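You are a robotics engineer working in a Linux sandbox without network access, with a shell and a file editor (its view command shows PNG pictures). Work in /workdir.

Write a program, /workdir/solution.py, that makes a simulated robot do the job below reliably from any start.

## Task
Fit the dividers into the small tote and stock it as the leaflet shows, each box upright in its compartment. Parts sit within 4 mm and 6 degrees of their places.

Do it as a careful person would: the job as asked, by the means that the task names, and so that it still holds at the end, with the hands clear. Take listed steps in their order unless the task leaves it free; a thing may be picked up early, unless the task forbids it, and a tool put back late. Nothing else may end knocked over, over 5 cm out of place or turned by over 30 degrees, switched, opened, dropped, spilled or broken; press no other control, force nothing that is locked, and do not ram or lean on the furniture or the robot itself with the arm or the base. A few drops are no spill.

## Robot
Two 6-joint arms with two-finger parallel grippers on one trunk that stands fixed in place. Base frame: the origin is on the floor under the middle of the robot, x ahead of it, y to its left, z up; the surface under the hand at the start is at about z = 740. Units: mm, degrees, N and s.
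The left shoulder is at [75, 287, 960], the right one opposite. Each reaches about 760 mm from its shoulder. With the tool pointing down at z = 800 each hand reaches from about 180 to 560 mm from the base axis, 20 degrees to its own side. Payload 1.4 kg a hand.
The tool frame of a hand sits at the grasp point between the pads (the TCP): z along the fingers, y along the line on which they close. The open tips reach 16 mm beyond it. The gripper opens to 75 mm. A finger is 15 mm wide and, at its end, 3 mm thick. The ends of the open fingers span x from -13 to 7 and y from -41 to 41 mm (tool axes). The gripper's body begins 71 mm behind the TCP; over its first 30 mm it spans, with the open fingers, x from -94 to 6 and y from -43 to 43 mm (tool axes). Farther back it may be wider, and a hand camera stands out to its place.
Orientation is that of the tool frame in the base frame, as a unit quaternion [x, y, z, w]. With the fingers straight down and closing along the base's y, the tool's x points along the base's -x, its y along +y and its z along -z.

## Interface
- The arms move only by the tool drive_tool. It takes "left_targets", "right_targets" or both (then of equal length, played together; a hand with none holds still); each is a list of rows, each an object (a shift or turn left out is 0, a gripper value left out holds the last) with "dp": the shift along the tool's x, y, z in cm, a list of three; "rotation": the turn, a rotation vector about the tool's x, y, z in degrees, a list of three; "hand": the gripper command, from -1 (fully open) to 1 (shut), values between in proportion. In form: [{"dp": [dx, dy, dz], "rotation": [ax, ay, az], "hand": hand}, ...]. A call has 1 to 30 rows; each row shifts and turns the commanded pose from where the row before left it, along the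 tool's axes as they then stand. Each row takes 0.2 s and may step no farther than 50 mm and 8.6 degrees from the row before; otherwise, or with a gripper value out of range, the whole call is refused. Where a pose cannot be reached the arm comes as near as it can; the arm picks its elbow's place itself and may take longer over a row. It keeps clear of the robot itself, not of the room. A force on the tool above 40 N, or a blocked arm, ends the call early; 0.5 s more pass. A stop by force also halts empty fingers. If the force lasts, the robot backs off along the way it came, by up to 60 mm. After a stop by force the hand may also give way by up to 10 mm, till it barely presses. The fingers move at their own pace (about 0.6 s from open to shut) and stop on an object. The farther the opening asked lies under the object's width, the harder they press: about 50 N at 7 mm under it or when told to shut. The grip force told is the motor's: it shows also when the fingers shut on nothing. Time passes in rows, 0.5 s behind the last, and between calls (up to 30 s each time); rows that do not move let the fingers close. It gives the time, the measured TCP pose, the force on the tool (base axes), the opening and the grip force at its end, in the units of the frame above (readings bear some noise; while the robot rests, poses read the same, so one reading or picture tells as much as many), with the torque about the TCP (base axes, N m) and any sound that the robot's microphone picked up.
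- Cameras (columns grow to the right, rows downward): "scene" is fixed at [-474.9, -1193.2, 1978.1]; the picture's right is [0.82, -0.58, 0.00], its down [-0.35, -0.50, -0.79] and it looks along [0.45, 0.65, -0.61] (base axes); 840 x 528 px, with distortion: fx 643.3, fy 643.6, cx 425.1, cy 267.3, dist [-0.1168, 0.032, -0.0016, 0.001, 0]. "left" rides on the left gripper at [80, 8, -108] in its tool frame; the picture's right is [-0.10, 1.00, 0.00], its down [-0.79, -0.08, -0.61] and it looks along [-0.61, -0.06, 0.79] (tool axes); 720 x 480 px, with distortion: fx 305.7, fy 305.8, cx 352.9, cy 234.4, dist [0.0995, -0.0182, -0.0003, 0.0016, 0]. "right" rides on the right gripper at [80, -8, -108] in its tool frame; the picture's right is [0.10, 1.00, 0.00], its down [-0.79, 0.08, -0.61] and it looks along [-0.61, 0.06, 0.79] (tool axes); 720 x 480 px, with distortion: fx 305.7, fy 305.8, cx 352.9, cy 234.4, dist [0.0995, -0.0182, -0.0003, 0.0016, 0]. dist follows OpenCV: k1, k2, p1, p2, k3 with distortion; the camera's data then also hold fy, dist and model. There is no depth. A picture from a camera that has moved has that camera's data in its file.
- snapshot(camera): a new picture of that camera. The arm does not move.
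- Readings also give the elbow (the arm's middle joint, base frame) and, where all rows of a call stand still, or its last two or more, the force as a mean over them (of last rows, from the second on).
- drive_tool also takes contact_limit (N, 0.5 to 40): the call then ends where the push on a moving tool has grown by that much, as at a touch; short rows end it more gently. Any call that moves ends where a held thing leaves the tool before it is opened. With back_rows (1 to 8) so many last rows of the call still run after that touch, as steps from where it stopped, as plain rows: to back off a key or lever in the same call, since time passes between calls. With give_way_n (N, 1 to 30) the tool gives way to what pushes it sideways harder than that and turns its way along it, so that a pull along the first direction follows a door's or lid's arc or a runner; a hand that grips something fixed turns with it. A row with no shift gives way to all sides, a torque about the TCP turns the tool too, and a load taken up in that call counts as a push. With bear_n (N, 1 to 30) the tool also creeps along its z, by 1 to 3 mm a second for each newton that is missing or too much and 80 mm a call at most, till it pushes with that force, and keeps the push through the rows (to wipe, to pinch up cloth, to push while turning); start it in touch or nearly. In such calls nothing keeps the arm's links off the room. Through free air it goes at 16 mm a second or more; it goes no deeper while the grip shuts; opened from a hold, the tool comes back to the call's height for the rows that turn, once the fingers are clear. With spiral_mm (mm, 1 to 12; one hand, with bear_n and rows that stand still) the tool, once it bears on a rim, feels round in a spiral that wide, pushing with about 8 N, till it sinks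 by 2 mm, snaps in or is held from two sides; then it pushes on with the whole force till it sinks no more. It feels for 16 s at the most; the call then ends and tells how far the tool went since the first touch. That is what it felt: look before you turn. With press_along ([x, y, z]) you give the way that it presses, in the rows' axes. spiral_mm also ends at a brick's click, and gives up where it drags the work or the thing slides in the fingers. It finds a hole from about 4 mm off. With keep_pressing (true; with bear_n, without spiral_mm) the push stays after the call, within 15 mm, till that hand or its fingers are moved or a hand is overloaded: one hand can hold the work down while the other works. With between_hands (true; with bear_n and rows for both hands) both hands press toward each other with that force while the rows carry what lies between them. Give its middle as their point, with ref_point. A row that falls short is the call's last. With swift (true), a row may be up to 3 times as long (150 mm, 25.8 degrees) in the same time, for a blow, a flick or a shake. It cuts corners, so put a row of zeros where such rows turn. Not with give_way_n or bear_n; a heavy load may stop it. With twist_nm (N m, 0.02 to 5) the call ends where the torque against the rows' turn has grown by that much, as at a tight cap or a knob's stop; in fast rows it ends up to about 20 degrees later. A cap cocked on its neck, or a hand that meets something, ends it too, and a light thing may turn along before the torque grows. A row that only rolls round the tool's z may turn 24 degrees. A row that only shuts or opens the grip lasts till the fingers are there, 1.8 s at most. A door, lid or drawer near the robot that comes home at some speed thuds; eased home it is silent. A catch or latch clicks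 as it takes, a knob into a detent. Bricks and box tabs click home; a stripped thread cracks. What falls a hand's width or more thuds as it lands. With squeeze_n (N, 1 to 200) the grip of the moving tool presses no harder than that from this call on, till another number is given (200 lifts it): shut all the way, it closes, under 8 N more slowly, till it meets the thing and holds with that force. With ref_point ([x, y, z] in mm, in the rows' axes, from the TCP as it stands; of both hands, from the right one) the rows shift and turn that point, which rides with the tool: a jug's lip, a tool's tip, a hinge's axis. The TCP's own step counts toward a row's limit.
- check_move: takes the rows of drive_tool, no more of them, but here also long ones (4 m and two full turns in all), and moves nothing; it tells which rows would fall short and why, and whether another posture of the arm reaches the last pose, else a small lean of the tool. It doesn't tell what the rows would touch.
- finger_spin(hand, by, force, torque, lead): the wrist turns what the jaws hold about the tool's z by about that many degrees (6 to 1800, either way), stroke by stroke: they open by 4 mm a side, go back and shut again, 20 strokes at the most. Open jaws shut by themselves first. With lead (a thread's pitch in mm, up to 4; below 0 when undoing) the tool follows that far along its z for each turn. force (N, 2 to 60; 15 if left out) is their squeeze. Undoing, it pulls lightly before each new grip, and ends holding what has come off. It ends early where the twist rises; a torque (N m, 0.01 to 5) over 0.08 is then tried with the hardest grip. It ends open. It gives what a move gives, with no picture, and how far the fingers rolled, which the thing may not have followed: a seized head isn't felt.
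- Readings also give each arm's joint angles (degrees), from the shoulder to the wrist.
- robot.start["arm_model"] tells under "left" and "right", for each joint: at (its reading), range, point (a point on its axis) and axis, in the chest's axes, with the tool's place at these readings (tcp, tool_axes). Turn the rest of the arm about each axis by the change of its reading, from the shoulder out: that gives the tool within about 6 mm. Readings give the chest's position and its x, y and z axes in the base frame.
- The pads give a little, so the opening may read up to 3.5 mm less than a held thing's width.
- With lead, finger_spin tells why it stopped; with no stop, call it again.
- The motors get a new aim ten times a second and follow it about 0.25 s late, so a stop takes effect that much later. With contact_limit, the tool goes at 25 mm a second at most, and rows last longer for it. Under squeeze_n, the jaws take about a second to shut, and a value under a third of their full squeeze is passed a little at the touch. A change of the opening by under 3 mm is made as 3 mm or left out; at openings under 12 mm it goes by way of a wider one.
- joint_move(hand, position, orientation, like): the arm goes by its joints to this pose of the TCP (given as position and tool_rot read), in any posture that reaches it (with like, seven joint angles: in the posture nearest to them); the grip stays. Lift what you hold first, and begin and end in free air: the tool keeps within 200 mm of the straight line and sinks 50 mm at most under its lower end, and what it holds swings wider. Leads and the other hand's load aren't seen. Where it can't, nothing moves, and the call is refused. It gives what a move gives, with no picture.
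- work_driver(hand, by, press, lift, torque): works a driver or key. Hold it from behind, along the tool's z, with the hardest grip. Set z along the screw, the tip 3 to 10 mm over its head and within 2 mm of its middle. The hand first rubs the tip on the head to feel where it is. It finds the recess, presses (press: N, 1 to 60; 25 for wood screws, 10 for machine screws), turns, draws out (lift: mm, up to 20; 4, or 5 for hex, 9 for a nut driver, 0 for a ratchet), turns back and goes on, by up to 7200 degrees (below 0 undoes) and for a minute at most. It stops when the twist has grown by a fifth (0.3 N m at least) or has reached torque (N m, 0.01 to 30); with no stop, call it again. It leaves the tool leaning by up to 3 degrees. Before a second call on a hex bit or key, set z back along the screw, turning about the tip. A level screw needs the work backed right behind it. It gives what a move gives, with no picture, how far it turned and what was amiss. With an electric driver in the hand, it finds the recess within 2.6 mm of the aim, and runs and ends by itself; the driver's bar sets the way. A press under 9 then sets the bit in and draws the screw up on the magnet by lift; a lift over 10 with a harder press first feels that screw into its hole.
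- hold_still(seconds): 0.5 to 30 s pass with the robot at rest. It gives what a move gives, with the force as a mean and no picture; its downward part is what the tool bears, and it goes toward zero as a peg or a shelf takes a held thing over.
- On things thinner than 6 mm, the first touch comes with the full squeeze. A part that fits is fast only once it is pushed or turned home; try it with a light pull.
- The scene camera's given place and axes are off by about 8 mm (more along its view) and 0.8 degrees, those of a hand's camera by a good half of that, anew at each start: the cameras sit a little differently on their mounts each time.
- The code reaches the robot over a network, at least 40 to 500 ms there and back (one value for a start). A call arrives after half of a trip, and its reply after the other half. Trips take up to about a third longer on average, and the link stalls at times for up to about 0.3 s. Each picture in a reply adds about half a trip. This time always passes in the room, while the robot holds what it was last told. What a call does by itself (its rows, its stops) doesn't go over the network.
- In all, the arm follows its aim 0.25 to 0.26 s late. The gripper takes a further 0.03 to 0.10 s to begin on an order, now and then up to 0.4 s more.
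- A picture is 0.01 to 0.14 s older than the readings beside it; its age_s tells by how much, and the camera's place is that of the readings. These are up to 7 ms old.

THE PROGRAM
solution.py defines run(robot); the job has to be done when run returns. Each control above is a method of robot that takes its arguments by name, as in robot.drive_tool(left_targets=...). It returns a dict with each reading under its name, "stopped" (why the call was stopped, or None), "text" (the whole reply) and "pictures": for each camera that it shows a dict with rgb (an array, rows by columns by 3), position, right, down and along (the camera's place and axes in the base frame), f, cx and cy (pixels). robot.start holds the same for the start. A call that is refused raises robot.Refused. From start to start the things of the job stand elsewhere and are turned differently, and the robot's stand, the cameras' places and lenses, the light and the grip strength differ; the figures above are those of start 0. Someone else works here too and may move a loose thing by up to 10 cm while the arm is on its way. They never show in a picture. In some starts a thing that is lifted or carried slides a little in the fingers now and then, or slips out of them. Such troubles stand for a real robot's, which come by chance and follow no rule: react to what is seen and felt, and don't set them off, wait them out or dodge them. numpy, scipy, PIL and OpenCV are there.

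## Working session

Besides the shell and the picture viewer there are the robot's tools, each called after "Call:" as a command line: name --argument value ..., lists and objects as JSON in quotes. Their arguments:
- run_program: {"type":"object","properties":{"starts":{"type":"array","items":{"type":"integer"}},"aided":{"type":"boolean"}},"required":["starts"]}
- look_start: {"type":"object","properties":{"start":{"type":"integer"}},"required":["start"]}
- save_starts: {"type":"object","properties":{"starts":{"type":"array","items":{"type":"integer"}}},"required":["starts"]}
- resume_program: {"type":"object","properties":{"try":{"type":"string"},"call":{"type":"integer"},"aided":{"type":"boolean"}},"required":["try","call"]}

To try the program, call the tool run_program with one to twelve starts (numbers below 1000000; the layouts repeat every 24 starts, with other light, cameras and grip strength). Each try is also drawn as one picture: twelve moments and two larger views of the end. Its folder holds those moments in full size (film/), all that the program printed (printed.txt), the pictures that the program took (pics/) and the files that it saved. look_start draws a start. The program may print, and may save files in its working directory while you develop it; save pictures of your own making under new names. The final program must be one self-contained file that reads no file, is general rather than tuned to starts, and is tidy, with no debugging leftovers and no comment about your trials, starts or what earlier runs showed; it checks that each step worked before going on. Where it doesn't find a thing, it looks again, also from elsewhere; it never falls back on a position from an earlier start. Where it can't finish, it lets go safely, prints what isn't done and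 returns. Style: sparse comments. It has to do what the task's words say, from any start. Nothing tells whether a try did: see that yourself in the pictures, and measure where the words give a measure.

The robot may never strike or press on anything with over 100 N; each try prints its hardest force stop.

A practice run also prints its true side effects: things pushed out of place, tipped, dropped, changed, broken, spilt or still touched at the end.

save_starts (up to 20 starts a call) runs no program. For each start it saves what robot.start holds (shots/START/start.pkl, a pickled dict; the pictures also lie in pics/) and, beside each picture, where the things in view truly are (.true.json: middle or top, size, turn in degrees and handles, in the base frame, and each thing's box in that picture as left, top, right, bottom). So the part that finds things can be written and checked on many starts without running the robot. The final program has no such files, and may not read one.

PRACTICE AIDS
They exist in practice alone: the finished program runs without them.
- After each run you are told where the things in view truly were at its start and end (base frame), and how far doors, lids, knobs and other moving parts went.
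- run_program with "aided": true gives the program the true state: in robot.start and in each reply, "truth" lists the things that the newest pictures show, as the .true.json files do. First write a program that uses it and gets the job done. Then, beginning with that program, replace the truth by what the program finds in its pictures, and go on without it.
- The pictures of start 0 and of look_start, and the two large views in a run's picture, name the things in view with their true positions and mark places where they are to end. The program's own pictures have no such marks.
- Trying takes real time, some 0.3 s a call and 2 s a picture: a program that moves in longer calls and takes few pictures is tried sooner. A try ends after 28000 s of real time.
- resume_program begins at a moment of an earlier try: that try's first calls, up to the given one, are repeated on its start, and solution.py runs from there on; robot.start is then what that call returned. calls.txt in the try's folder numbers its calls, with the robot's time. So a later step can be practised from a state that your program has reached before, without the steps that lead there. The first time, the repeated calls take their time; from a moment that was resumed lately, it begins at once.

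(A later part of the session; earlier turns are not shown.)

```bash
cd /workdir && cat mod/j_do.py
```

```text
# ---------------------------------------------------------------- handling

RIM = 35 - FLOOR


class Handler(Planner):
    def steer(self, arm, target, error, tries, watchers=(), leash=10, free=True):
        """Corrects the tool toward target() until the pictures put error() at 1 or less; False if it stays far off."""
        def astray():
            return norm((target() - arm.pose())[:3, 3]) > leash

        for _ in range(tries):
            for _ in range(2):
                if error() > 0.8 and not astray():
                    arm.settle(target(), free)
            for watcher in (*watchers, arm):
                self.look(watcher)
            note("steer", round(error(), 2), to_twist(inverse(target()) @ arm.pose()))
            if error() <= 1 or astray():
                break
        return error() < 2.5 and not astray()

    def widest(self, arm, thing, T, tool):
        """The widest opening that leaves the fingers some room beside the thing at T, and that room."""
        openings = openings_for(thing.kind, inverse(T) @ tool)
        rooms = arm.clearance([arm.reach(tool)] * len(openings), self.obstacles(but=[thing]), openings,
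                              between=thing.solids(T))
        return openings[np.argmax(np.minimum(rooms, 4) > min(rooms.max(), 4) - 0.3)], rooms.max()

    @staticmethod
    def grips(arm, thing):
        """Whether the fingers press on something as wide as the thing."""
        facing = abs(arm.pose()[:3, 1] @ thing.pose()[:3, :3])
        width = 2 * thing.shape.half[np.argmax(facing)]
        widest = 2 * thing.shape.half @ facing if thing.kind in BOXES else width
        return arm.grip_force > 2 and (width - 5 < arm.opening < widest + 3 if width > 10 else 0.8 < arm.opening < 3.2)

    def holding(self, arm):
        return arm.held is not None and self.grips(arm, arm.held)

    def approach(self, arm, thing, grasp):
        """Brings the open fingers round a thing."""
        planned = thing.pose()

        def target(off=0):
            if thing not in self.world.things or norm(to_twist(inverse(planned) @ thing.pose())) > 8 + 17 * thing.held:
                raise Mishap(f"the {thing.name} is not where it was")
            return pose(off * way_out(thing.pose() @ grasp)) @ thing.pose() @ grasp

        def error():
            return max(abs(to_twist(inverse(target()) @ arm.pose())) / (3, 1.8, 2.5, 1.2, 1.5, 1.2))

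        arm.set_opening(self.widest(arm, thing, planned, target())[0])
        self.travel(arm, arm.reach(arm.raised(target(), max(CRUISE - target()[2, 3], 45) + 20 * thing.held, way_out(target()))))
        if not self.find(arm, thing):
            self.setbacks.append((arm, target()))
            if not thing.held:
                self.world.lose(thing)
            raise Mishap(f"the {thing.name} is not seen at its place")
        if self.widest(arm, thing, thing.pose(), target())[1] < -1 - 4 * thing.fallen:
            raise Mishap(f"there is no room to take the {thing.name}")
        arm.glide(target(28))
        self.look(arm)
        arm.glide(target())
        if not self.steer(arm, target, error, 3, leash=12):
            self.setbacks.append((arm, target()))
            raise Mishap(f"the fingers do not get round the {thing.name}")

    def grip(self, arm, thing, grasp):
        self.approach(arm, thing, grasp)
        seen = inverse(arm.pose()) @ thing.pose()
        arm.set_opening(0, squeeze_n=20 if arm.opening > 50 else 200)
        note("grip", arm.opening)
        if not self.grips(arm, thing):
            self.setbacks.append((arm, arm.pose()))
            raise Mishap(f"the {thing.name} is not in the grip")
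        self.world.take_up(arm, thing, seen)

    def check_hold(self, arm, knocked=False):
        """Finds in pictures how the load sits in the fingers; the other hand's camera helps out if need be."""
        thing = arm.held
        own = [((1.5, 1.5, 0.15), False), ((3, 3, 0.3), False)]
        for slack, helped in own * (not knocked) + [((4 * knocked, 10 * knocked), True), ((8, 8, 5), True)] + own * knocked:
            if not self.holding(arm):
                break
            thing.loosen(thing.leeway(*slack))
            seen = thing in (self.inspect(thing.corners(), [arm.partner]) if helped else self.look(arm))
            note("hold", arm.opening, to_twist(inverse(thing.local())), helped)
            if helped:
                self.park(arm.partner)
            if seen:
                return
        raise Mishap(f"the {thing.name} has slipped")

    def check_tote(self, arm):
        """Makes sure of the tote before a load goes down into it."""
        if not self.in_view(self.world.tote):
            before, seen = self.world.tote.pose(), self.inspect_tote(arm.partner)
            note("CHECK tote", self.world.tote in seen)
            self.park(arm.partner)
            if self.world.tote not in seen or norm(to_twist(inverse(before) @ self.world.tote.pose())) > 6:
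                raise Mishap("the tote is not where it was")

    def hoist(self, arm, knocked=False):
        """Lifts the load until it clears everything that stands on the table."""
        arm.lift(max(TABLE + 112 - arm.held.corners()[:, 2].min(), 0))
        self.check_hold(arm, knocked)

    def let_go(self, arm, T):
        opening = self.widest(arm, arm.held, T, arm.pose())[0]
        self.world.set_free(arm, T)
        arm.set_opening(opening)
        arm.withdraw()
        self.look(arm)

    def facing(self, arm, goal):
        """The like turn of a goal that suits the arm's present hold best, or None."""
        thing = arm.held
        cost = self.strain(arm, thing, goal, inverse(thing.local())[None], 80, least=-2)[0]
        return goal @ turns_of(thing.kind)[np.argmin(cost)] if cost.min() < np.inf else None

    def follower(self, goal):
        """A function that gives the goal, which moves with the tote if it lies in it."""
        local = inverse(self.world.tote.pose()) @ goal
        return (lambda: self.world.tote.pose() @ local) if self.world.over_tote(goal[:3, 3]) else (lambda: goal)

    def set_box(self, arm, goal, from_above=True):
        box, place = arm.held, self.follower(goal)

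        def tool(rise):
            return shift(z=rise) @ place() @ inverse(box.local())

        def miss(rise):
            """The twist from the place to the box, along the table's axes."""
            middle = pose(place()[:3, 3])
            return to_twist(inverse(shift(z=rise) @ middle) @ box.pose() @ inverse(place()) @ middle)

        def stage(rise, tolerance, tries, speed, leash=10):
            arm.glide(tool(rise), speed)
            box.loosen(box.leeway(0.4, 0.4, 0.04))
            if not self.steer(arm, lambda: tool(rise), lambda: max(abs(miss(rise)) / tolerance), tries, leash=leash):
                raise Mishap(f"the {box.name} does not go down to its place")

        if from_above:
            hover = arm.raised(tool(RIM + 14), 32)
            self.travel(arm, arm.reach(hover))
            arm.settle(hover)
            self.check_hold(arm)
            if self.world.over_tote(goal[:3, 3]):
                self.check_tote(arm)
            stage(RIM + 7, (2, 2, 3, 1.5, 1.5, 2), 4, 15, leash=25)
            if self.world.over_tote(goal[:3, 3]):
                self.check_tote(arm)
            stage(RIM - 18, (2.5, 2.5, 4, 1.5, 1.5, 2), 2, 6)
        stage(3.5, (1, 1.2, 2, 1, 1, 1.5), 4, 12)
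        note("down", miss(0))
        self.let_go(arm, pose(place()[:3, 3]) @ from_twist(miss(0) * ON_TABLE) @ pose(rotation=place()[:3, :3]))
        note("SET", misfit(box.kind, box.pose(), place()))

    def watch(self, arm, place):
        """Brings the other hand's camera to where it sees both ends of the divider and of its place."""
        divider, watcher = arm.held, arm.partner
        half = divider.shape.half[0]
        marks = apply(place, np.vstack([grid((-half, half), [0], RIM + np.array([-22, 8, 38])),
                                        grid((-half - 6, half + 6), (-25, 25), [38])]))

        def worth(eyes, visible):
            sight = eyes - marks.mean(0)
            return visible.mean(1) ** 6 * (1 - norm(sight) / 800) * (0.4 + abs(sight @ place[:3, 1]) / norm(sight))

        sweep = np.vstack([arm.bulk(), arm.bulk(arm.reach(place @ inverse(divider.local())))])
        q, rating, visible = self.viewpoint(watcher, marks, worth, (150, 380), sweep, 8000)
        note("watch", rating, visible * 1)
        self.travel(watcher, q)
        divider.loosen(divider.leeway(1, 1, 0.15))
        if not self.find(watcher, divider):
            raise Mishap(f"the {divider.name} is not seen over the tote")

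    def insert(self, arm, goal):
        """Tips one end of a divider in, slides it to the wall, levels it and lowers it home."""
        divider, watcher, place = arm.held, arm.partner, self.follower(goal)
        half = divider.shape.half[0]

        def placed(rise, dip=0, slide=0):
            return place() @ shift(low * slide, 0, rise - 30) @ turn(Y, low * np.degrees(dip / half)) @ shift(z=30)

        def tool(*where):
            return placed(*where) @ inverse(divider.local())

        def ends(*where):
            """Where the two bottom corners are from their places, the low one first."""
            corners = np.array([[low * half, 0, -30], [-low * half, 0, -30]])
            return (apply(divider.pose(), corners) - apply(placed(*where), corners)) @ place()[:3, :3] * [low, 1, 1]

        def go(*where, free=False):
            arm.glide(tool(*where), 8, free=free)
            self.world.tote.loosen((0.7, 0.7, 0, 0, 0, 0.3))
            divider.loosen((0.4, 0.2, 0.4, 0.2, 0.4, 0.1))

        def stage(where, tolerance, tries, free=False):
            go(*where, free=free)
            arrived = self.steer(arm, lambda: tool(*where), lambda: (abs(ends(*where)) / tolerance).max(),
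                                 tries, [watcher], 25 if free else 11, free)
            note("ends", where, ends(*where).ravel())
            if not arrived or not self.in_view(self.world.tote):
                raise Mishap(f"the {divider.name} does not go into its slots")

        def ease(end):
            outward = end * place()[:3, 0] @ unit(place()[:3, 3] - arm.stand.anchor[:3, 3])
            return min(joint_margin(arm.joints_for(tool(RIM + 12, 7, -2))), 8) + 2 * outward

        eases = {}
        for low in (-1, 1):
            eases[low] = ease(low)
        low = max(eases, key=eases.get)
        self.travel(arm, arm.reach(arm.raised(tool(RIM + 12, 7, -2), 18)))
        self.check_hold(arm)
        self.check_tote(arm)
        self.watch(arm, place())
        stage((RIM + 12, 7, -2), (1.2, 1.5, 2.5), 5, free=True)
        for press in (2.5, 4, 6):
            stage((RIM + 1, 7, -2), (1.8, 2, 3), 2)
            stage((RIM + 1, 7, 0.5), (1.5, 1.5, 2.5), 2)
            go(RIM - 12, 0, press)
            self.look(watcher)
            self.look(arm)
            note("level", press, ends(RIM - 12).ravel())
            if ends(RIM - 12)[:, 2].max() < 6:
                break
            go(RIM + 3, 7)
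        else:
            raise Mishap(f"the {divider.name} stays on the rim")
        stage((36, 0, 0), (4, 1.5, 4), 2)
        stage((12, 0, 0), (4, 3, 4), 2)
        stage((-2, 0, 0), (4, 3, 3.5), 2)
        note("home", ends(0).ravel())
        self.let_go(arm, divider.pose())
        self.look(watcher)
        note("SEATED", ends(0).ravel())

    def hand_over(self, giver, goal):
        """Passes a divider to the other arm, and returns that."""
        divider, taker = giver.held, giver.partner
        self.park(taker)
        offer, grasp = self.plan_handover(giver, goal)
        note("HANDOVER", offer, to_twist(grasp))
        self.travel(giver, offer)
        self.check_hold(giver)
        self.grip(taker, divider, grasp)
        giver.set_opening(min(giver.opening + 24, 75))
        giver.withdraw()
        self.park(giver)
        return taker

    def drag(self, move):
        """Moves a stand over the table by one of its dividers."""
        arm, divider, start = move.arm, move.thing, move.thing.pose()
        riders = [thing for thing in self.world.of_kind(divider.kind)
                  if thing is not divider and not thing.parent and not thing.fallen]
        self.take(move)
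        before = divider.pose()
        try:
            goal = move.goal @ inverse(start) @ arm.pose()
            arm.glide(goal, 4)
            arm.settle(goal)
        finally:
            twist = to_twist(inverse(start) @ divider.pose() @ inverse(before) @ start) * ON_TABLE
            D = start @ from_twist(twist) @ inverse(start)
            note("dragged", twist, to_twist(inverse(start) @ move.goal))
            for rider in riders:
                rider.attach(None, D @ rider.pose(), (3, 3, 0.1, 0.05, 0.05, 3))
            place, half = self.world.stands[divider.kind]
            self.world.stands[divider.kind] = D @ place, half
            self.let_go(arm, D @ start)

    def take(self, move):
        self.park(move.arm.partner)
        self.grip(move.arm, move.thing, move.grasp)

    def nudge(self, move):
        """Sets a box right within its compartment."""
        self.take(move)
        self.set_box(move.arm, nearest_turn(move.thing.kind, move.thing.pose(), move.goal), from_above=False)

    def deliver(self, thing, place, handover=False):
        """Brings a held thing to place(), with a few tries."""
        for tries_left in (2, 1, 0):
            try:
                self.hoist(thing.parent, knocked=tries_left < 2 and thing.kind in BOXES)
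                for _ in range(3 * (thing.kind in DIVIDERS)):
                    if handover or self.facing(thing.parent, place()) is None:
                        self.hoist(self.hand_over(thing.parent, place()))
                        handover = False
                goal = self.facing(thing.parent, place())
                if goal is None:
                    raise Mishap(f"the {thing.name} cannot be brought to its place in this hold")
                return (self.set_box if thing.kind in BOXES else self.insert)(thing.parent, goal)
            except Mishap as mishap:
                note("RETRY", mishap)
                if not (tries_left and thing.held and self.holding(thing.parent)):
                    raise
                self.clear(thing.parent.partner)

    def carry(self, move):
        self.errand = self.follower(move.goal)
        self.take(move)
        self.deliver(move.thing, self.errand, move.handover)

    def put_down(self, arm):
        """Sets a box that could not be delivered on a free spot of the table."""
        box, near = arm.held, arm.pose()[:2, 3] * [0.7, 1]
        for spot in (*self.free_spots(box, near), *self.free_spots(box, near, lying=True)):
            if self.facing(arm, spot) is not None:
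                return self.deliver(box, lambda: spot)
        raise Mishap(f"there is no place to put the {box.name} down")

    def clear(self, arm):
        """Opens a hand that bears no load, and takes it away from what it touched."""
        if arm.grip_force > 2:
            arm.set_opening(min(arm.opening + 16, 75))
        load = arm.partner.held
        if arm.pose()[2, 3] < CRUISE or load and gap(arm.pose()[:3, 3], load.solids()) < 30:
            arm.withdraw()


# ---------------------------------------------------------------- the job

class Job(Handler):
    def __init__(self, robot):
        super().__init__(robot)
        self.drags, self.corrections, self.studied = collections.Counter(), collections.Counter(), set()
        self.inspected, self.focus = False, None

    def note_stands(self):
        for kind in DIVIDERS:
            poses = np.array([thing.pose() for thing in self.world.of_kind(kind) if not thing.parent and not thing.fallen])
            if len(poses) == COUNTS[kind]:
                self.world.stands[kind] = (pose([*poses[:, :2, 3].mean(0), TABLE + 11], poses[0, :3, :3]),
                                           np.array([68, 22 * len(poses) - 8, 11]))

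    def well_placed(self, slot, limit=2.9):
        thing = self.occupant(slot)
        if thing is None:
            return False
        twist = misfit(thing.kind, thing.pose(), self.place_of(slot))
        if thing.kind in BOXES:
            return norm(twist[:3]) < limit and norm(twist[3:]) < 1.5 * limit
        return abs(twist[1]) < max(limit, 3.2) and twist[2] + abs(np.radians(twist[4])) * thing.shape.half[0] < 4

    def correct(self, slot):
        """Sets right what stands askew in a slot; False if there is nothing to do or it has been tried enough."""
        thing = self.occupant(slot)
        if thing is None or self.well_placed(slot) or self.corrections[thing] >= 3:
            return False
        self.corrections[thing] += 0.25
        for arm in sorted(self.arms, key=lambda arm: arm.sign * thing.pose()[1, 3]):
            self.park(arm.partner)
            self.inspect(apply(thing.pose(), thing.shape.half * CORNERS[1::2] * [1, 1, 1.1]), [arm])
            if thing is not self.occupant(slot) or self.well_placed(slot):
                return True
        self.corrections[thing] += 0.75
        self.focus, move = thing.pose(), self.best_move(thing, self.place_of(slot), {})
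        note("CORRECT", thing.kind, move.cost, misfit(thing.kind, thing.pose(), move.goal))
        if move.arm:
            (self.nudge if thing.kind in BOXES else self.carry)(move)
        return True

    def fill(self, slots):
        kind = slots[0][0]
        move = self.plan_drag(kind, slots) if kind in self.world.stands and self.drags[kind] < 3 else NO_MOVE
        if move.arm:
            note("DRAG", kind, move.arm.side, move.cost, to_twist(move.grasp), move.goal[:3, 3])
            self.focus = move.thing.pose()
            self.drag(move)
            self.drags[kind] += 1
            return
        move = self.plan(slots)
        if not move.arm:
            raise Mishap(f"no way is found to fill the place of a {kind} one")
        note("MOVE", move.thing.kind, move.arm.side, move.cost, to_twist(move.grasp), to_twist(move.thing.pose()), move.goal[:3, 3], move.handover)
        self.focus = move.thing.pose()
        self.carry(move)

    def study(self, thing):
        """Looks at a fallen thing from several sides, to learn how it lies and which end is its top."""
        self.studied.add(thing)
        for look in range(4):
            if thing in self.world.things and (look < 1 or thing.top_proof < 8):
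                self.inspect(thing.corners())

    def advance(self):
        """Does the next thing; False when nothing is left to do."""
        if self.world.missing() or not self.world.surveyed:
            self.survey()
            if self.world.missing():
                raise Mishap("not found: " + ", ".join(self.world.missing()))
        for thing in self.world.things:
            if thing.fallen and thing not in self.studied:
                self.study(thing)
                return True
        self.note_stands()
        for step in STEPS:
            empty = [slot for slot in step if not self.occupant(slot)]
            if any(map(self.correct, step)) or empty and (self.fill(empty) or True):
                self.inspected = False
                return True
        if self.inspected:
            return False
        for arm in self.arms:
            self.park(arm.partner)
            self.inspect_tote(arm)
        self.inspected = True
        return True

    def recover(self):
        """Empties the hands, takes them clear and looks at the place of the mishap."""
        for arm in self.arms:
            if arm.held and not self.holding(arm):
                self.focus = arm.held.pose()
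                self.world.lose(arm.held)
                arm.held = None
                self.look(arm)
            if not arm.held:
                self.clear(arm)
        for arm in self.arms:
            if arm.held and arm.held.kind in BOXES:
                self.put_down(arm)
            elif arm.held:
                self.deliver(arm.held, self.errand, handover=True)
        if self.focus is not None:
            middle, self.focus = self.focus[:3, 3] * [1, 1, 0], None
            self.inspect(middle + grid((-90, 90), (-90, 90), [TABLE + 40]), ranges=(250, 400))

    def wind_up(self):
        """Lowers and lets go what is still held, and takes both arms clear."""
        for arm in sorted(self.arms, key=lambda arm: arm.held is not None):
            if self.holding(arm):
                with contextlib.suppress(Mishap):
                    arm.glide(shift(z=TABLE + 1 - arm.held.corners()[:, 2].min()) @ arm.pose(), 5, contact_limit=10)
            arm.held = None
            with contextlib.suppress(Mishap):
                self.clear(arm)
                self.park(arm)

    def do(self):
        for arm in self.arms:
            self.world.see(arm, self.robot.start["pictures"][arm.side])
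        troubled, patience, best = False, 10, 0
        while patience > 0:
            try:
                if troubled:
                    self.recover()
                troubled, patience = False, patience - 0.25
                if not self.advance():
                    break
                filled = sum(self.occupant(slot) is not None for slot in SLOTS)
                if filled > best:
                    patience, best = 10, filled
            except Mishap as mishap:
                note("MISHAP", mishap)
                print(mishap)
                troubled, patience = True, patience - 1
        self.wind_up()
        undone = [kind for kind, local in SLOTS if not (self.world.of_kind("tote") and self.well_placed((kind, local), 4))]
        print("Not in place: " + ", ".join(undone) if undone else "The tote is divided and stocked.")


def run(robot):
    Job(robot).do()
```

```bash
cd /workdir && cat mod/d_view.py mod/c_shapes.py; cat tmp/hd2.py
```

```text
# ---------------------------------------------------------------- pictures

TABLE_TINT = np.array([128, 108, 90], np.float32)
TINTS = {"blue": (130, 155, 0.15), "purple": (50, 95, 0.13), "rose": (-14, 22, 0.2), "orange": (-66, -40, 0.42),
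         "yellow": (-102, -68, 0.16), "green": (-152, -108, 0.15)}


class Lens:
    def __init__(self, picture):
        self.focal = np.array([picture["f"], picture.get("fy", picture["f"])])
        self.centre = np.array([picture["cx"] - 0.25, picture["cy"] - 0.4])
        self.dist = np.array(picture.get("dist", np.zeros(5)), float)
        self.size = np.array(picture["rgb"].shape[1::-1])

    def pixels(self, points):
        z = np.maximum(points[..., 2], 1.0)
        x, y = points[..., 0] / z, points[..., 1] / z
        r = np.minimum(x * x + y * y, 2.4)
        k1, k2, p1, p2 = self.dist[:4]
        gain = 1 + k1 * r + k2 * r * r + 2 * p1 * y + 2 * p2 * x
        return np.stack([x * gain + p2 * r, y * gain + p1 * r], -1) * self.focal + self.centre

    def rays(self, pixels):
        K = np.array([[self.focal[0], 0, self.centre[0]], [0, self.focal[1], self.centre[1]], [0, 0, 1]])
        flat = cv2.undistortPoints(pixels.astype(float)[:, None], K, self.dist)[:, 0]
        return np.column_stack([flat, np.ones(len(flat))])

    def cover(self, parts, grow, rim=0):
        """The part of the picture that these convex point sets take up, and a rim around the picture."""
        mask = np.zeros(self.size[::-1], np.uint8)
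        mask[[0, -1]] = mask[:, [0, -1]] = rim > 0
        for part in parts:
            part = part[part[:, 2] > 0.2 * norm(part)]
            if len(part) > 2:
                cv2.fillConvexPoly(mask, cv2.convexHull(self.pixels(part).round().astype(np.int32)), 1)
        return cv2.dilate(mask, np.ones((2 * grow + 1,) * 2, np.uint8)) > 0

    def locate(self, points, covered, uv=None):
        """Whole pixels (rows, columns) of points in the camera's frame, and which of them are in clear view."""
        uv = self.pixels(points) if uv is None else uv
        inside = (points[..., 2] > 20) & ((uv > 3) & (uv < self.size - 4)).all(-1)
        u, v = np.moveaxis(np.where(inside[..., None], uv + 0.5, 0).astype(int), -1, 0)
        return (v, u), inside & ~covered[v, u]


def hidden(eye, points, solids):
    """Which points lie behind one of the solids."""
    behind = np.zeros(np.broadcast_shapes(np.shape(eye)[:-1] + (1,), points.shape[:-1]), bool)
    for T, half in solids:
        back = inverse(T)
        start = apply(back, eye[..., None, :])
        way = apply(back, points) - start + 1e-9
        a, b = (0.4 - half - start) / way, (half - 0.4 - start) / way
        enter, leave = np.minimum(a, b).max(-1), np.maximum(a, b).min(-1)
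        behind |= (enter < leave) & (enter < 1) & (leave > 0)
    return behind


class View:
    """One picture, white-balanced on the table top, with its edges and tints."""

    def __init__(self, rgb, lens, covered, table_tint):
        self.lens, self.covered = lens, covered
        self.rgb = (rgb + 1.0).astype(np.float32) * (TABLE_TINT / table_tint).astype(np.float32)
        soft = cv2.GaussianBlur(self.rgb, (0, 0), 1.0)
        self.redness, blueness = np.log(soft[..., 0] / soft[..., 1]), np.log(soft[..., 2] / soft[..., 1])
        hue, chroma = np.degrees(np.arctan2(blueness, self.redness)), np.hypot(self.redness, blueness)
        self.tints = {name: (hue > a) & (hue < b) & (chroma > least) for name, (a, b, least) in TINTS.items()}
        light = self.rgb.min(2)
        ridge = cv2.morphologyEx(light, cv2.MORPH_TOPHAT, np.ones((13, 13), np.uint8))
        self.lettering = cv2.GaussianBlur(ridge / (light + 10), (0, 0), 1.5)
        streak = (ridge > 22) & (light > 125) & (chroma < 0.13)
        self.tints.update(grey=(chroma < 0.11) & (light > 55), white=(chroma < 0.16) & (light > 105),
                          streak=cv2.dilate(streak.astype(np.uint8), np.ones((3, 3), np.uint8)) > 0)
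        dx, dy = (cv2.Sobel(soft, -1, *order) for order in ((1, 0), (0, 1)))
        edges = cv2.Canny(dx.astype(np.int16), dy.astype(np.int16), 20, 40, L2gradient=True) > 0
        across = np.degrees(np.arctan2(2 * (dx * dy).sum(2), (dx * dx - dy * dy).sum(2))) / 2
        self.distance = np.array([
            cv2.distanceTransform((~edges | (abs(wrap(across - k * 22.5, 180)) > 18)).astype(np.uint8), cv2.DIST_L2, 3)
            for k in range(8)])

    def edge_score(self, poses, edges, tolerance):
        """How well the edge points lie on like edges of the picture, for each pose in the camera's frame."""
        points, eye = edges[:, 0], inverse(poses)[:, :3, 3]
        facing = np.any([eye @ n.T > (points * n).sum(1) for n in (edges[:, 2], edges[:, 3])], 0)
        seen = apply(poses, points)
        uv = self.lens.pixels(seen)
        (v, u), clear = self.lens.locate(seen, self.covered, uv)
        along = self.lens.pixels(apply(poses, points + edges[:, 1])) - uv
        sector = np.round(np.arctan2(along[..., 0], -along[..., 1]) * 8 / np.pi).astype(int) % 8
        return ((0.6 - np.minimum(self.distance[sector, v, u] / tolerance, 1)) * (clear & facing)).sum(-1)

    def sample(self, poses, skin):
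        """For each pose: the pixels of the skin points, and how large they loom (0 out of sight)."""
        sight = inverse(poses)[..., None, :3, 3] - skin[:, 0]
        depth = (sight * skin[:, 1]).sum(-1)
        at, clear = self.lens.locate(apply(poses, skin[:, 0]), self.covered)
        return at, (clear & (depth > 10)) * depth / norm(sight) ** 3

    def edge_offsets(self, T, edges, reach):
        """Pixels from each edge point to the picture's edge beside it, and their rates by the twist of T."""
        points, directions = edges[:, 0], edges[:, 1]
        seen = apply(T, points)
        uv = self.lens.pixels(seen)
        rates = np.stack([self.lens.pixels(seen + 0.01 * axis) - uv for axis in T[:3, :3].T], -1) / 0.01
        along = (rates @ directions[..., None])[..., 0]
        along /= norm(along)[:, None] + 1e-9
        across = along[:, ::-1] * [1, -1]
        steps = np.arange(-reach - 1, reach + 1.01, 0.5)
        profile = 0
        for k in (-1.5, 0, 1.5):
            xy = (uv[:, None] + steps[:, None] * across[:, None] + k * along[:, None]).astype(np.float32)
            profile += cv2.remap(self.rgb, xy, None, cv2.INTER_CUBIC, borderMode=cv2.BORDER_REPLICATE) / 3
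        slope = norm(profile[:, 2:] - profile[:, :-2])
        before, here, after = slope[:, :-2], slope[:, 1:-1], slope[:, 2:]
        peak = (here > before) & (here >= after) & (here > 7)
        offsets = np.where(peak, steps[2:-2] + 0.25 * (before - after) / np.minimum(before - 2 * here + after, -1e-6), 99)
        best = np.argmax(peak * np.sqrt(here) / (1 + (3 * offsets / reach) ** 2), 1)
        rates = (across[:, None] @ rates)[:, 0]
        return offsets[np.arange(len(best)), best], np.hstack([rates, np.radians(np.cross(points, rates))])


def climb(score, guesses, sigma, tolerance, count, rounds=5):
    """Narrows a crowd of guesses down to the best, with an ever tighter tolerance in pixels."""
    for _ in range(rounds):
        best = guesses[np.argsort(-score(guesses, max(tolerance, 3)))[:count // 25]]
        guesses = best[RNG.integers(len(best), size=count)] + RNG.normal(size=(count, len(sigma))) * sigma
        guesses[:len(best)] = best
        sigma, tolerance = sigma * 0.05 ** (1 / rounds), tolerance * 0.17 ** (1 / rounds)
    return guesses[np.argmax(score(guesses, 3))]


# ---------------------------------------------------------------- shapes

TABLE = 740
WORK_AREA = np.array([[110, -780], [920, 700]])


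class Shape:
    """Solids that block and hide, edge points to fit, skin points whose tint tells the kind,
    and marks without that tint, which tell top from bottom."""

    def __init__(self, size, tint, edges, skin, solids=None, marks=(), step=5):
        self.half = np.array(size, float) / 2
        self.tint = tint
        self.solids = solids or [(np.eye(4), self.half)]
        rows = [(p, unit(b - a), n, m) for a, b, n, m in edges for p in spread(a, b, step)]
        self.edges = np.array(rows)  # point, direction and the normals of the two faces
        self.ranges = np.tile([0, 800], (len(rows), 1))  # from how far each shows clearly
        self.skin, self.marks = (np.array(points, float).reshape(-1, 2, 3) for points in (skin, marks))  # with normals
        self.top = self.skin[self.skin[:, 1, 2] > 0.1, 0]

    def squeezed(self, opening):
        shape = copy.deepcopy(self)
        shape.edges[:, 0, 1] *= max(opening + 0.3, 50.3) / (2 * self.half[1])
        return shape


CORNERS = grid((-1, 1), (-1, 1), (-1, 1))
BEVEL = (0.4, 0.4, 0.5)  # how much smaller a box looks for its rounded edges


def block_edges(size):
    half = np.array(size) / 2
    return [((s * u + t * v - w) * half, (s * u + t * v + w) * half, s * u, t * v)
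            for u, v, w in ((X, Y, Z), (Y, Z, X), (Z, X, Y)) for s in (-1, 1) for t in (-1, 1)]


def on_block(size, count):
    """Points on all faces of a block, with their normals."""
    return np.array([((s * w + a * u + b * v) * size / 2, s * w) for u, v, w in ((X, Y, Z), (Y, Z, X), (Z, X, Y))
                     for s in (-1, 1) for a, b in grid(*[np.linspace(-0.8, 0.8, count)] * 2)])


def outline(T, width, depth):
    ring = apply(T, np.array([[-1, -1, 0], [1, -1, 0], [1, 1, 0], [-1, 1, 0]]) * [width / 2, depth / 2, 0])
    return [(ring[k - 1], ring[k], T[:3, 2], T[:3, 2]) for k in range(4)]


def box_shape(colour, standing):
    """A standing box goes without its bottom edges, which the stripe printed above them mimics."""
    height = BOXES[colour]
    size = np.array([52, 52, height])
    stripe = [(26 * n + a * np.cross(n, Z) + (8 - height / 2) * Z, n) for n in (X, Y, -X, -Y) for a in range(-20, 21, 10)]
    edges = [edge for edge in block_edges(size - BEVEL) if edge[1][2] > 0 or not standing]
    return Shape(size, "rose" if colour in ("pink", "red") else colour, edges, on_block(size, 4), marks=stripe)


def divider_shape(tint, length):
    size = (length, 3, 60)
    return Shape(size, tint, block_edges(size),
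                 [(p, Z) for p in spread((-length / 2, 0, 30), (length / 2, 0, 30), 7)])


def lying_shape(tint, length, slots, slot_side):
    """A divider that shows a face."""
    def on_faces(xs, zs):
        return [((x, 1.5 * side, z), side * Y) for x, z, side in grid(xs, zs, (-1, 1))]

    size = (length, 3, 60)
    return Shape(size, tint, block_edges(size), on_faces(np.linspace(-0.46, 0.46, 12) * length, (-24, -8, 8, 24)),
                 marks=on_faces(slots, slot_side * np.arange(6, 27, 4)))


def tote_shape():
    walls = [(shift(x=s * 101), np.array([4, 155, 35])) for s in (-1, 1)]
    walls += [(shift(y=s * 151), np.array([105, 4, 35])) for s in (-1, 1)]
    walls += [(shift(x, y, -3), np.array([7, 4, 32])) for x, y in grid((-32.8, 32.8), (-143, 143))]
    rim = [edge for inset in (0, 8.5, 14.9) for edge in outline(shift(z=34.5), 210 - inset, 310 - inset)]
    skin = [((x, y, 35), Z) for x, y in grid(np.linspace(-85, 85, 5), np.linspace(-135, 135, 7))]
    shape = Shape((210, 310, 70), "grey", rim, skin, walls)
    # From near, the groove in the rim is sharp and the rounded inner edge is not.
    inset = (shape.half - abs(shape.edges[:, 0]))[:, :2].min(1)
    shape.ranges[(inset > 2) & (inset < 6), 1] = shape.ranges[inset > 6, 0] = 210
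    return shape


def leaflet_shape():
    face = shift(z=-128) @ turn(Y, -60) @ shift(x=154.5)
    prop = shift(x=190, z=-128) @ turn(Y, -120) @ shift(x=95)
    skin = [(p, face[:3, 2]) for p in apply(face, grid(np.linspace(-140, 140, 7), np.linspace(-200, 200, 9), [0]))]
    solids = [(face @ shift(z=-2), np.array([150.5, 211, 2])), (prop, np.array([95, 211, 2]))]
    return Shape((300, 422, 256), "white", outline(face, 301, 422), skin, solids)


def fingers_shape():
    """The outline of the open fingers as the hand's camera sees it."""
    line = np.array([(-31.3, 37.5, -19), (-18.9, 37.5, 0), (-6.1, 37.5, 14.8), (5.25, 37.5, 14.8),
                     (5.25, 40.2, 14.8), (6.65, 44.2, -13.9), (7.7, 56.2, -45)])
    edges = [(a * mirror, b * mirror, X, X) for mirror in ((1, 1, 1), (1, -1, 1)) for a, b in zip(line, line[1:])]
    return Shape((1, 1, 1), None, edges, [], step=2)


DIVIDERS = ("long", "short")
BOXES = {"blue": 96, "pink": 94, "red": 92, "orange": 88, "purple": 86, "green": 84}
SHAPES = {colour: box_shape(colour, True) for colour in BOXES}
SHAPES.update({"tote": tote_shape(), "leaflet": leaflet_shape(), "fingers": fingers_shape(),
               "long": divider_shape("yellow", 292), "short": divider_shape("streak", 192)})
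FALLEN = {**SHAPES, **{colour: box_shape(colour, False) for colour in BOXES},
          "long": lying_shape("yellow", 292, (-74.25, 0, 74.25), 1), "short": lying_shape("white", 192, (-32.8, 32.8), -1)}

# The leaflet's plan in the tote's frame (x away from the robot, y to its left), in its order of steps.
FLOOR = -31
ROWS = [(65.7, ("blue", "blue", "pink", "red")),
        (0, ("orange", "purple", None, "red")),
        (-65.7, ("orange", "purple", "green", "green"))]
STEPS = [[("long", shift(x, 0, FLOOR + 30) @ turn(Z, 90)) for x in (32.8, -32.8)],
         [("short", shift(0, y, FLOOR + 30)) for y in (-74.25, 0, 74.25)]]
STEPS += [[(colour, shift(x, y, FLOOR + BOXES[colour] / 2))
           for colour, y in zip(colours, (111.4, 37.1, -37.1, -111.4)) if colour] for x, colours in ROWS]
SLOTS = [slot for step in STEPS for slot in step]


def turns_of(kind):
    return turn(Z, np.arange(0, 360, 90 if kind in BOXES else 180))


def nearest_turn(kind, T, goal):
    """The one among the like turns of a goal that lies nearest to T."""
    goals = goal @ turns_of(kind)
    return goals[np.argmax(np.trace(inverse(goals) @ T, 0, 1, 2))]


def misfit(kind, T, goal):
    return to_twist(inverse(goal) @ nearest_turn(kind, goal, T))


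def finger_points(opening, side):
    """Points on the skin of one finger, in the tool frame."""
    levels = [(15, -7, 3), (8, -13, 4), (0, -19, 5), (-7, -24, 6), (-14, -29, 7), (-26, -40, 12),
              (-38, -58, 17), (-52, -94, 24), (-64, -94, 26)]
    shut = np.array([(x, side * y, z) for z, far, thick in levels
                     for x in np.linspace(7, far, 2 + (7 - far) // 14) for y in (0, thick)])
    return shut + side * np.asarray(opening)[..., None, None] / 2 * Y


"""held boxes by lettering: estimate against truth; dumps the state before each match"""
exec(open('/workdir/tmp/obs.py').read())
np.set_printoptions(precision=1,suppress=True,linewidth=220,sign=' ',floatmode='fixed')
_ml=World.match_lettering;cur={}
def ml(self,arm):
    rb=[a.robot for a in self.arms];ig=self.ignorance;self.ignorance=None;views=[a.view for a in self.arms];self.view=None
    for a in self.arms:
        a.robot=None
        if a is not arm: a.view=None
    v=arm.view;arm.view=copy.copy(v);arm.view.distance=arm.view.tints=arm.view.redness=None;arm.view.rgb=v.rgb.clip(0,255).astype(np.uint8)
    cur['p']=pickle.dumps(dict(w=self,arm=arm))
    for a,r,v in zip(self.arms,rb,views): a.robot=r;a.view=v
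    self.ignorance=ig;self.view=arm.view
    return _ml(self,arm)
World.match_lettering=ml
for run in sys.argv[1:]:
    for o in observe(run):
        t=o.arm.held;w=o.w
        if not(t and t.kind in BOXES): continue
        if 'p' in cur: open(f'/workdir/tmp/held/{run[-3:].strip("t")}_{o.n:03d}.pkl','wb').write(cur.pop('p'))
        c=[u for u in o.truth if NAMES.get(u['name'])==t.kind];to=[u for u in o.truth if 'tote' in u['name']]
        L=[k[1:-1] for k in w.notes if k[0]=='lettering'];R=o.arm.pose()[:3,:3];e=None;tilt='?'
        if c:
            u=min(c,key=lambda u:norm(t.pose()[:3,3]-u['centre']));tilt=u['tilt']
            if to and w.over_tote(t.pose()[:3,3]):
                e=(t.pose()[:3,3]-w.tote.pose()[:3,3])-(np.array(u['centre'])-to[0]['centre'])
                y=unit(R[:,1]*[1,1,0]);x=np.cross(y,Z);x*=-np.sign(x@R[:,0]);e=np.array([e@x,e@y,e[2]])
        print(run[-3:],o.n,t.kind[:3],'pitch %2.0f'%np.degrees(np.arccos(-R[2,2])),'h %3.0f'%(t.pose()[2,3]-t.shape.half[2]-744),'tilt %.1f'%np.degrees(np.arccos(t.pose()[2,2])),tilt,'err',e,'|',*(L[0] if L else ()),'| edges %.2f'%w.agreement(o.arm,w.view,t)[0],flush=True)
```

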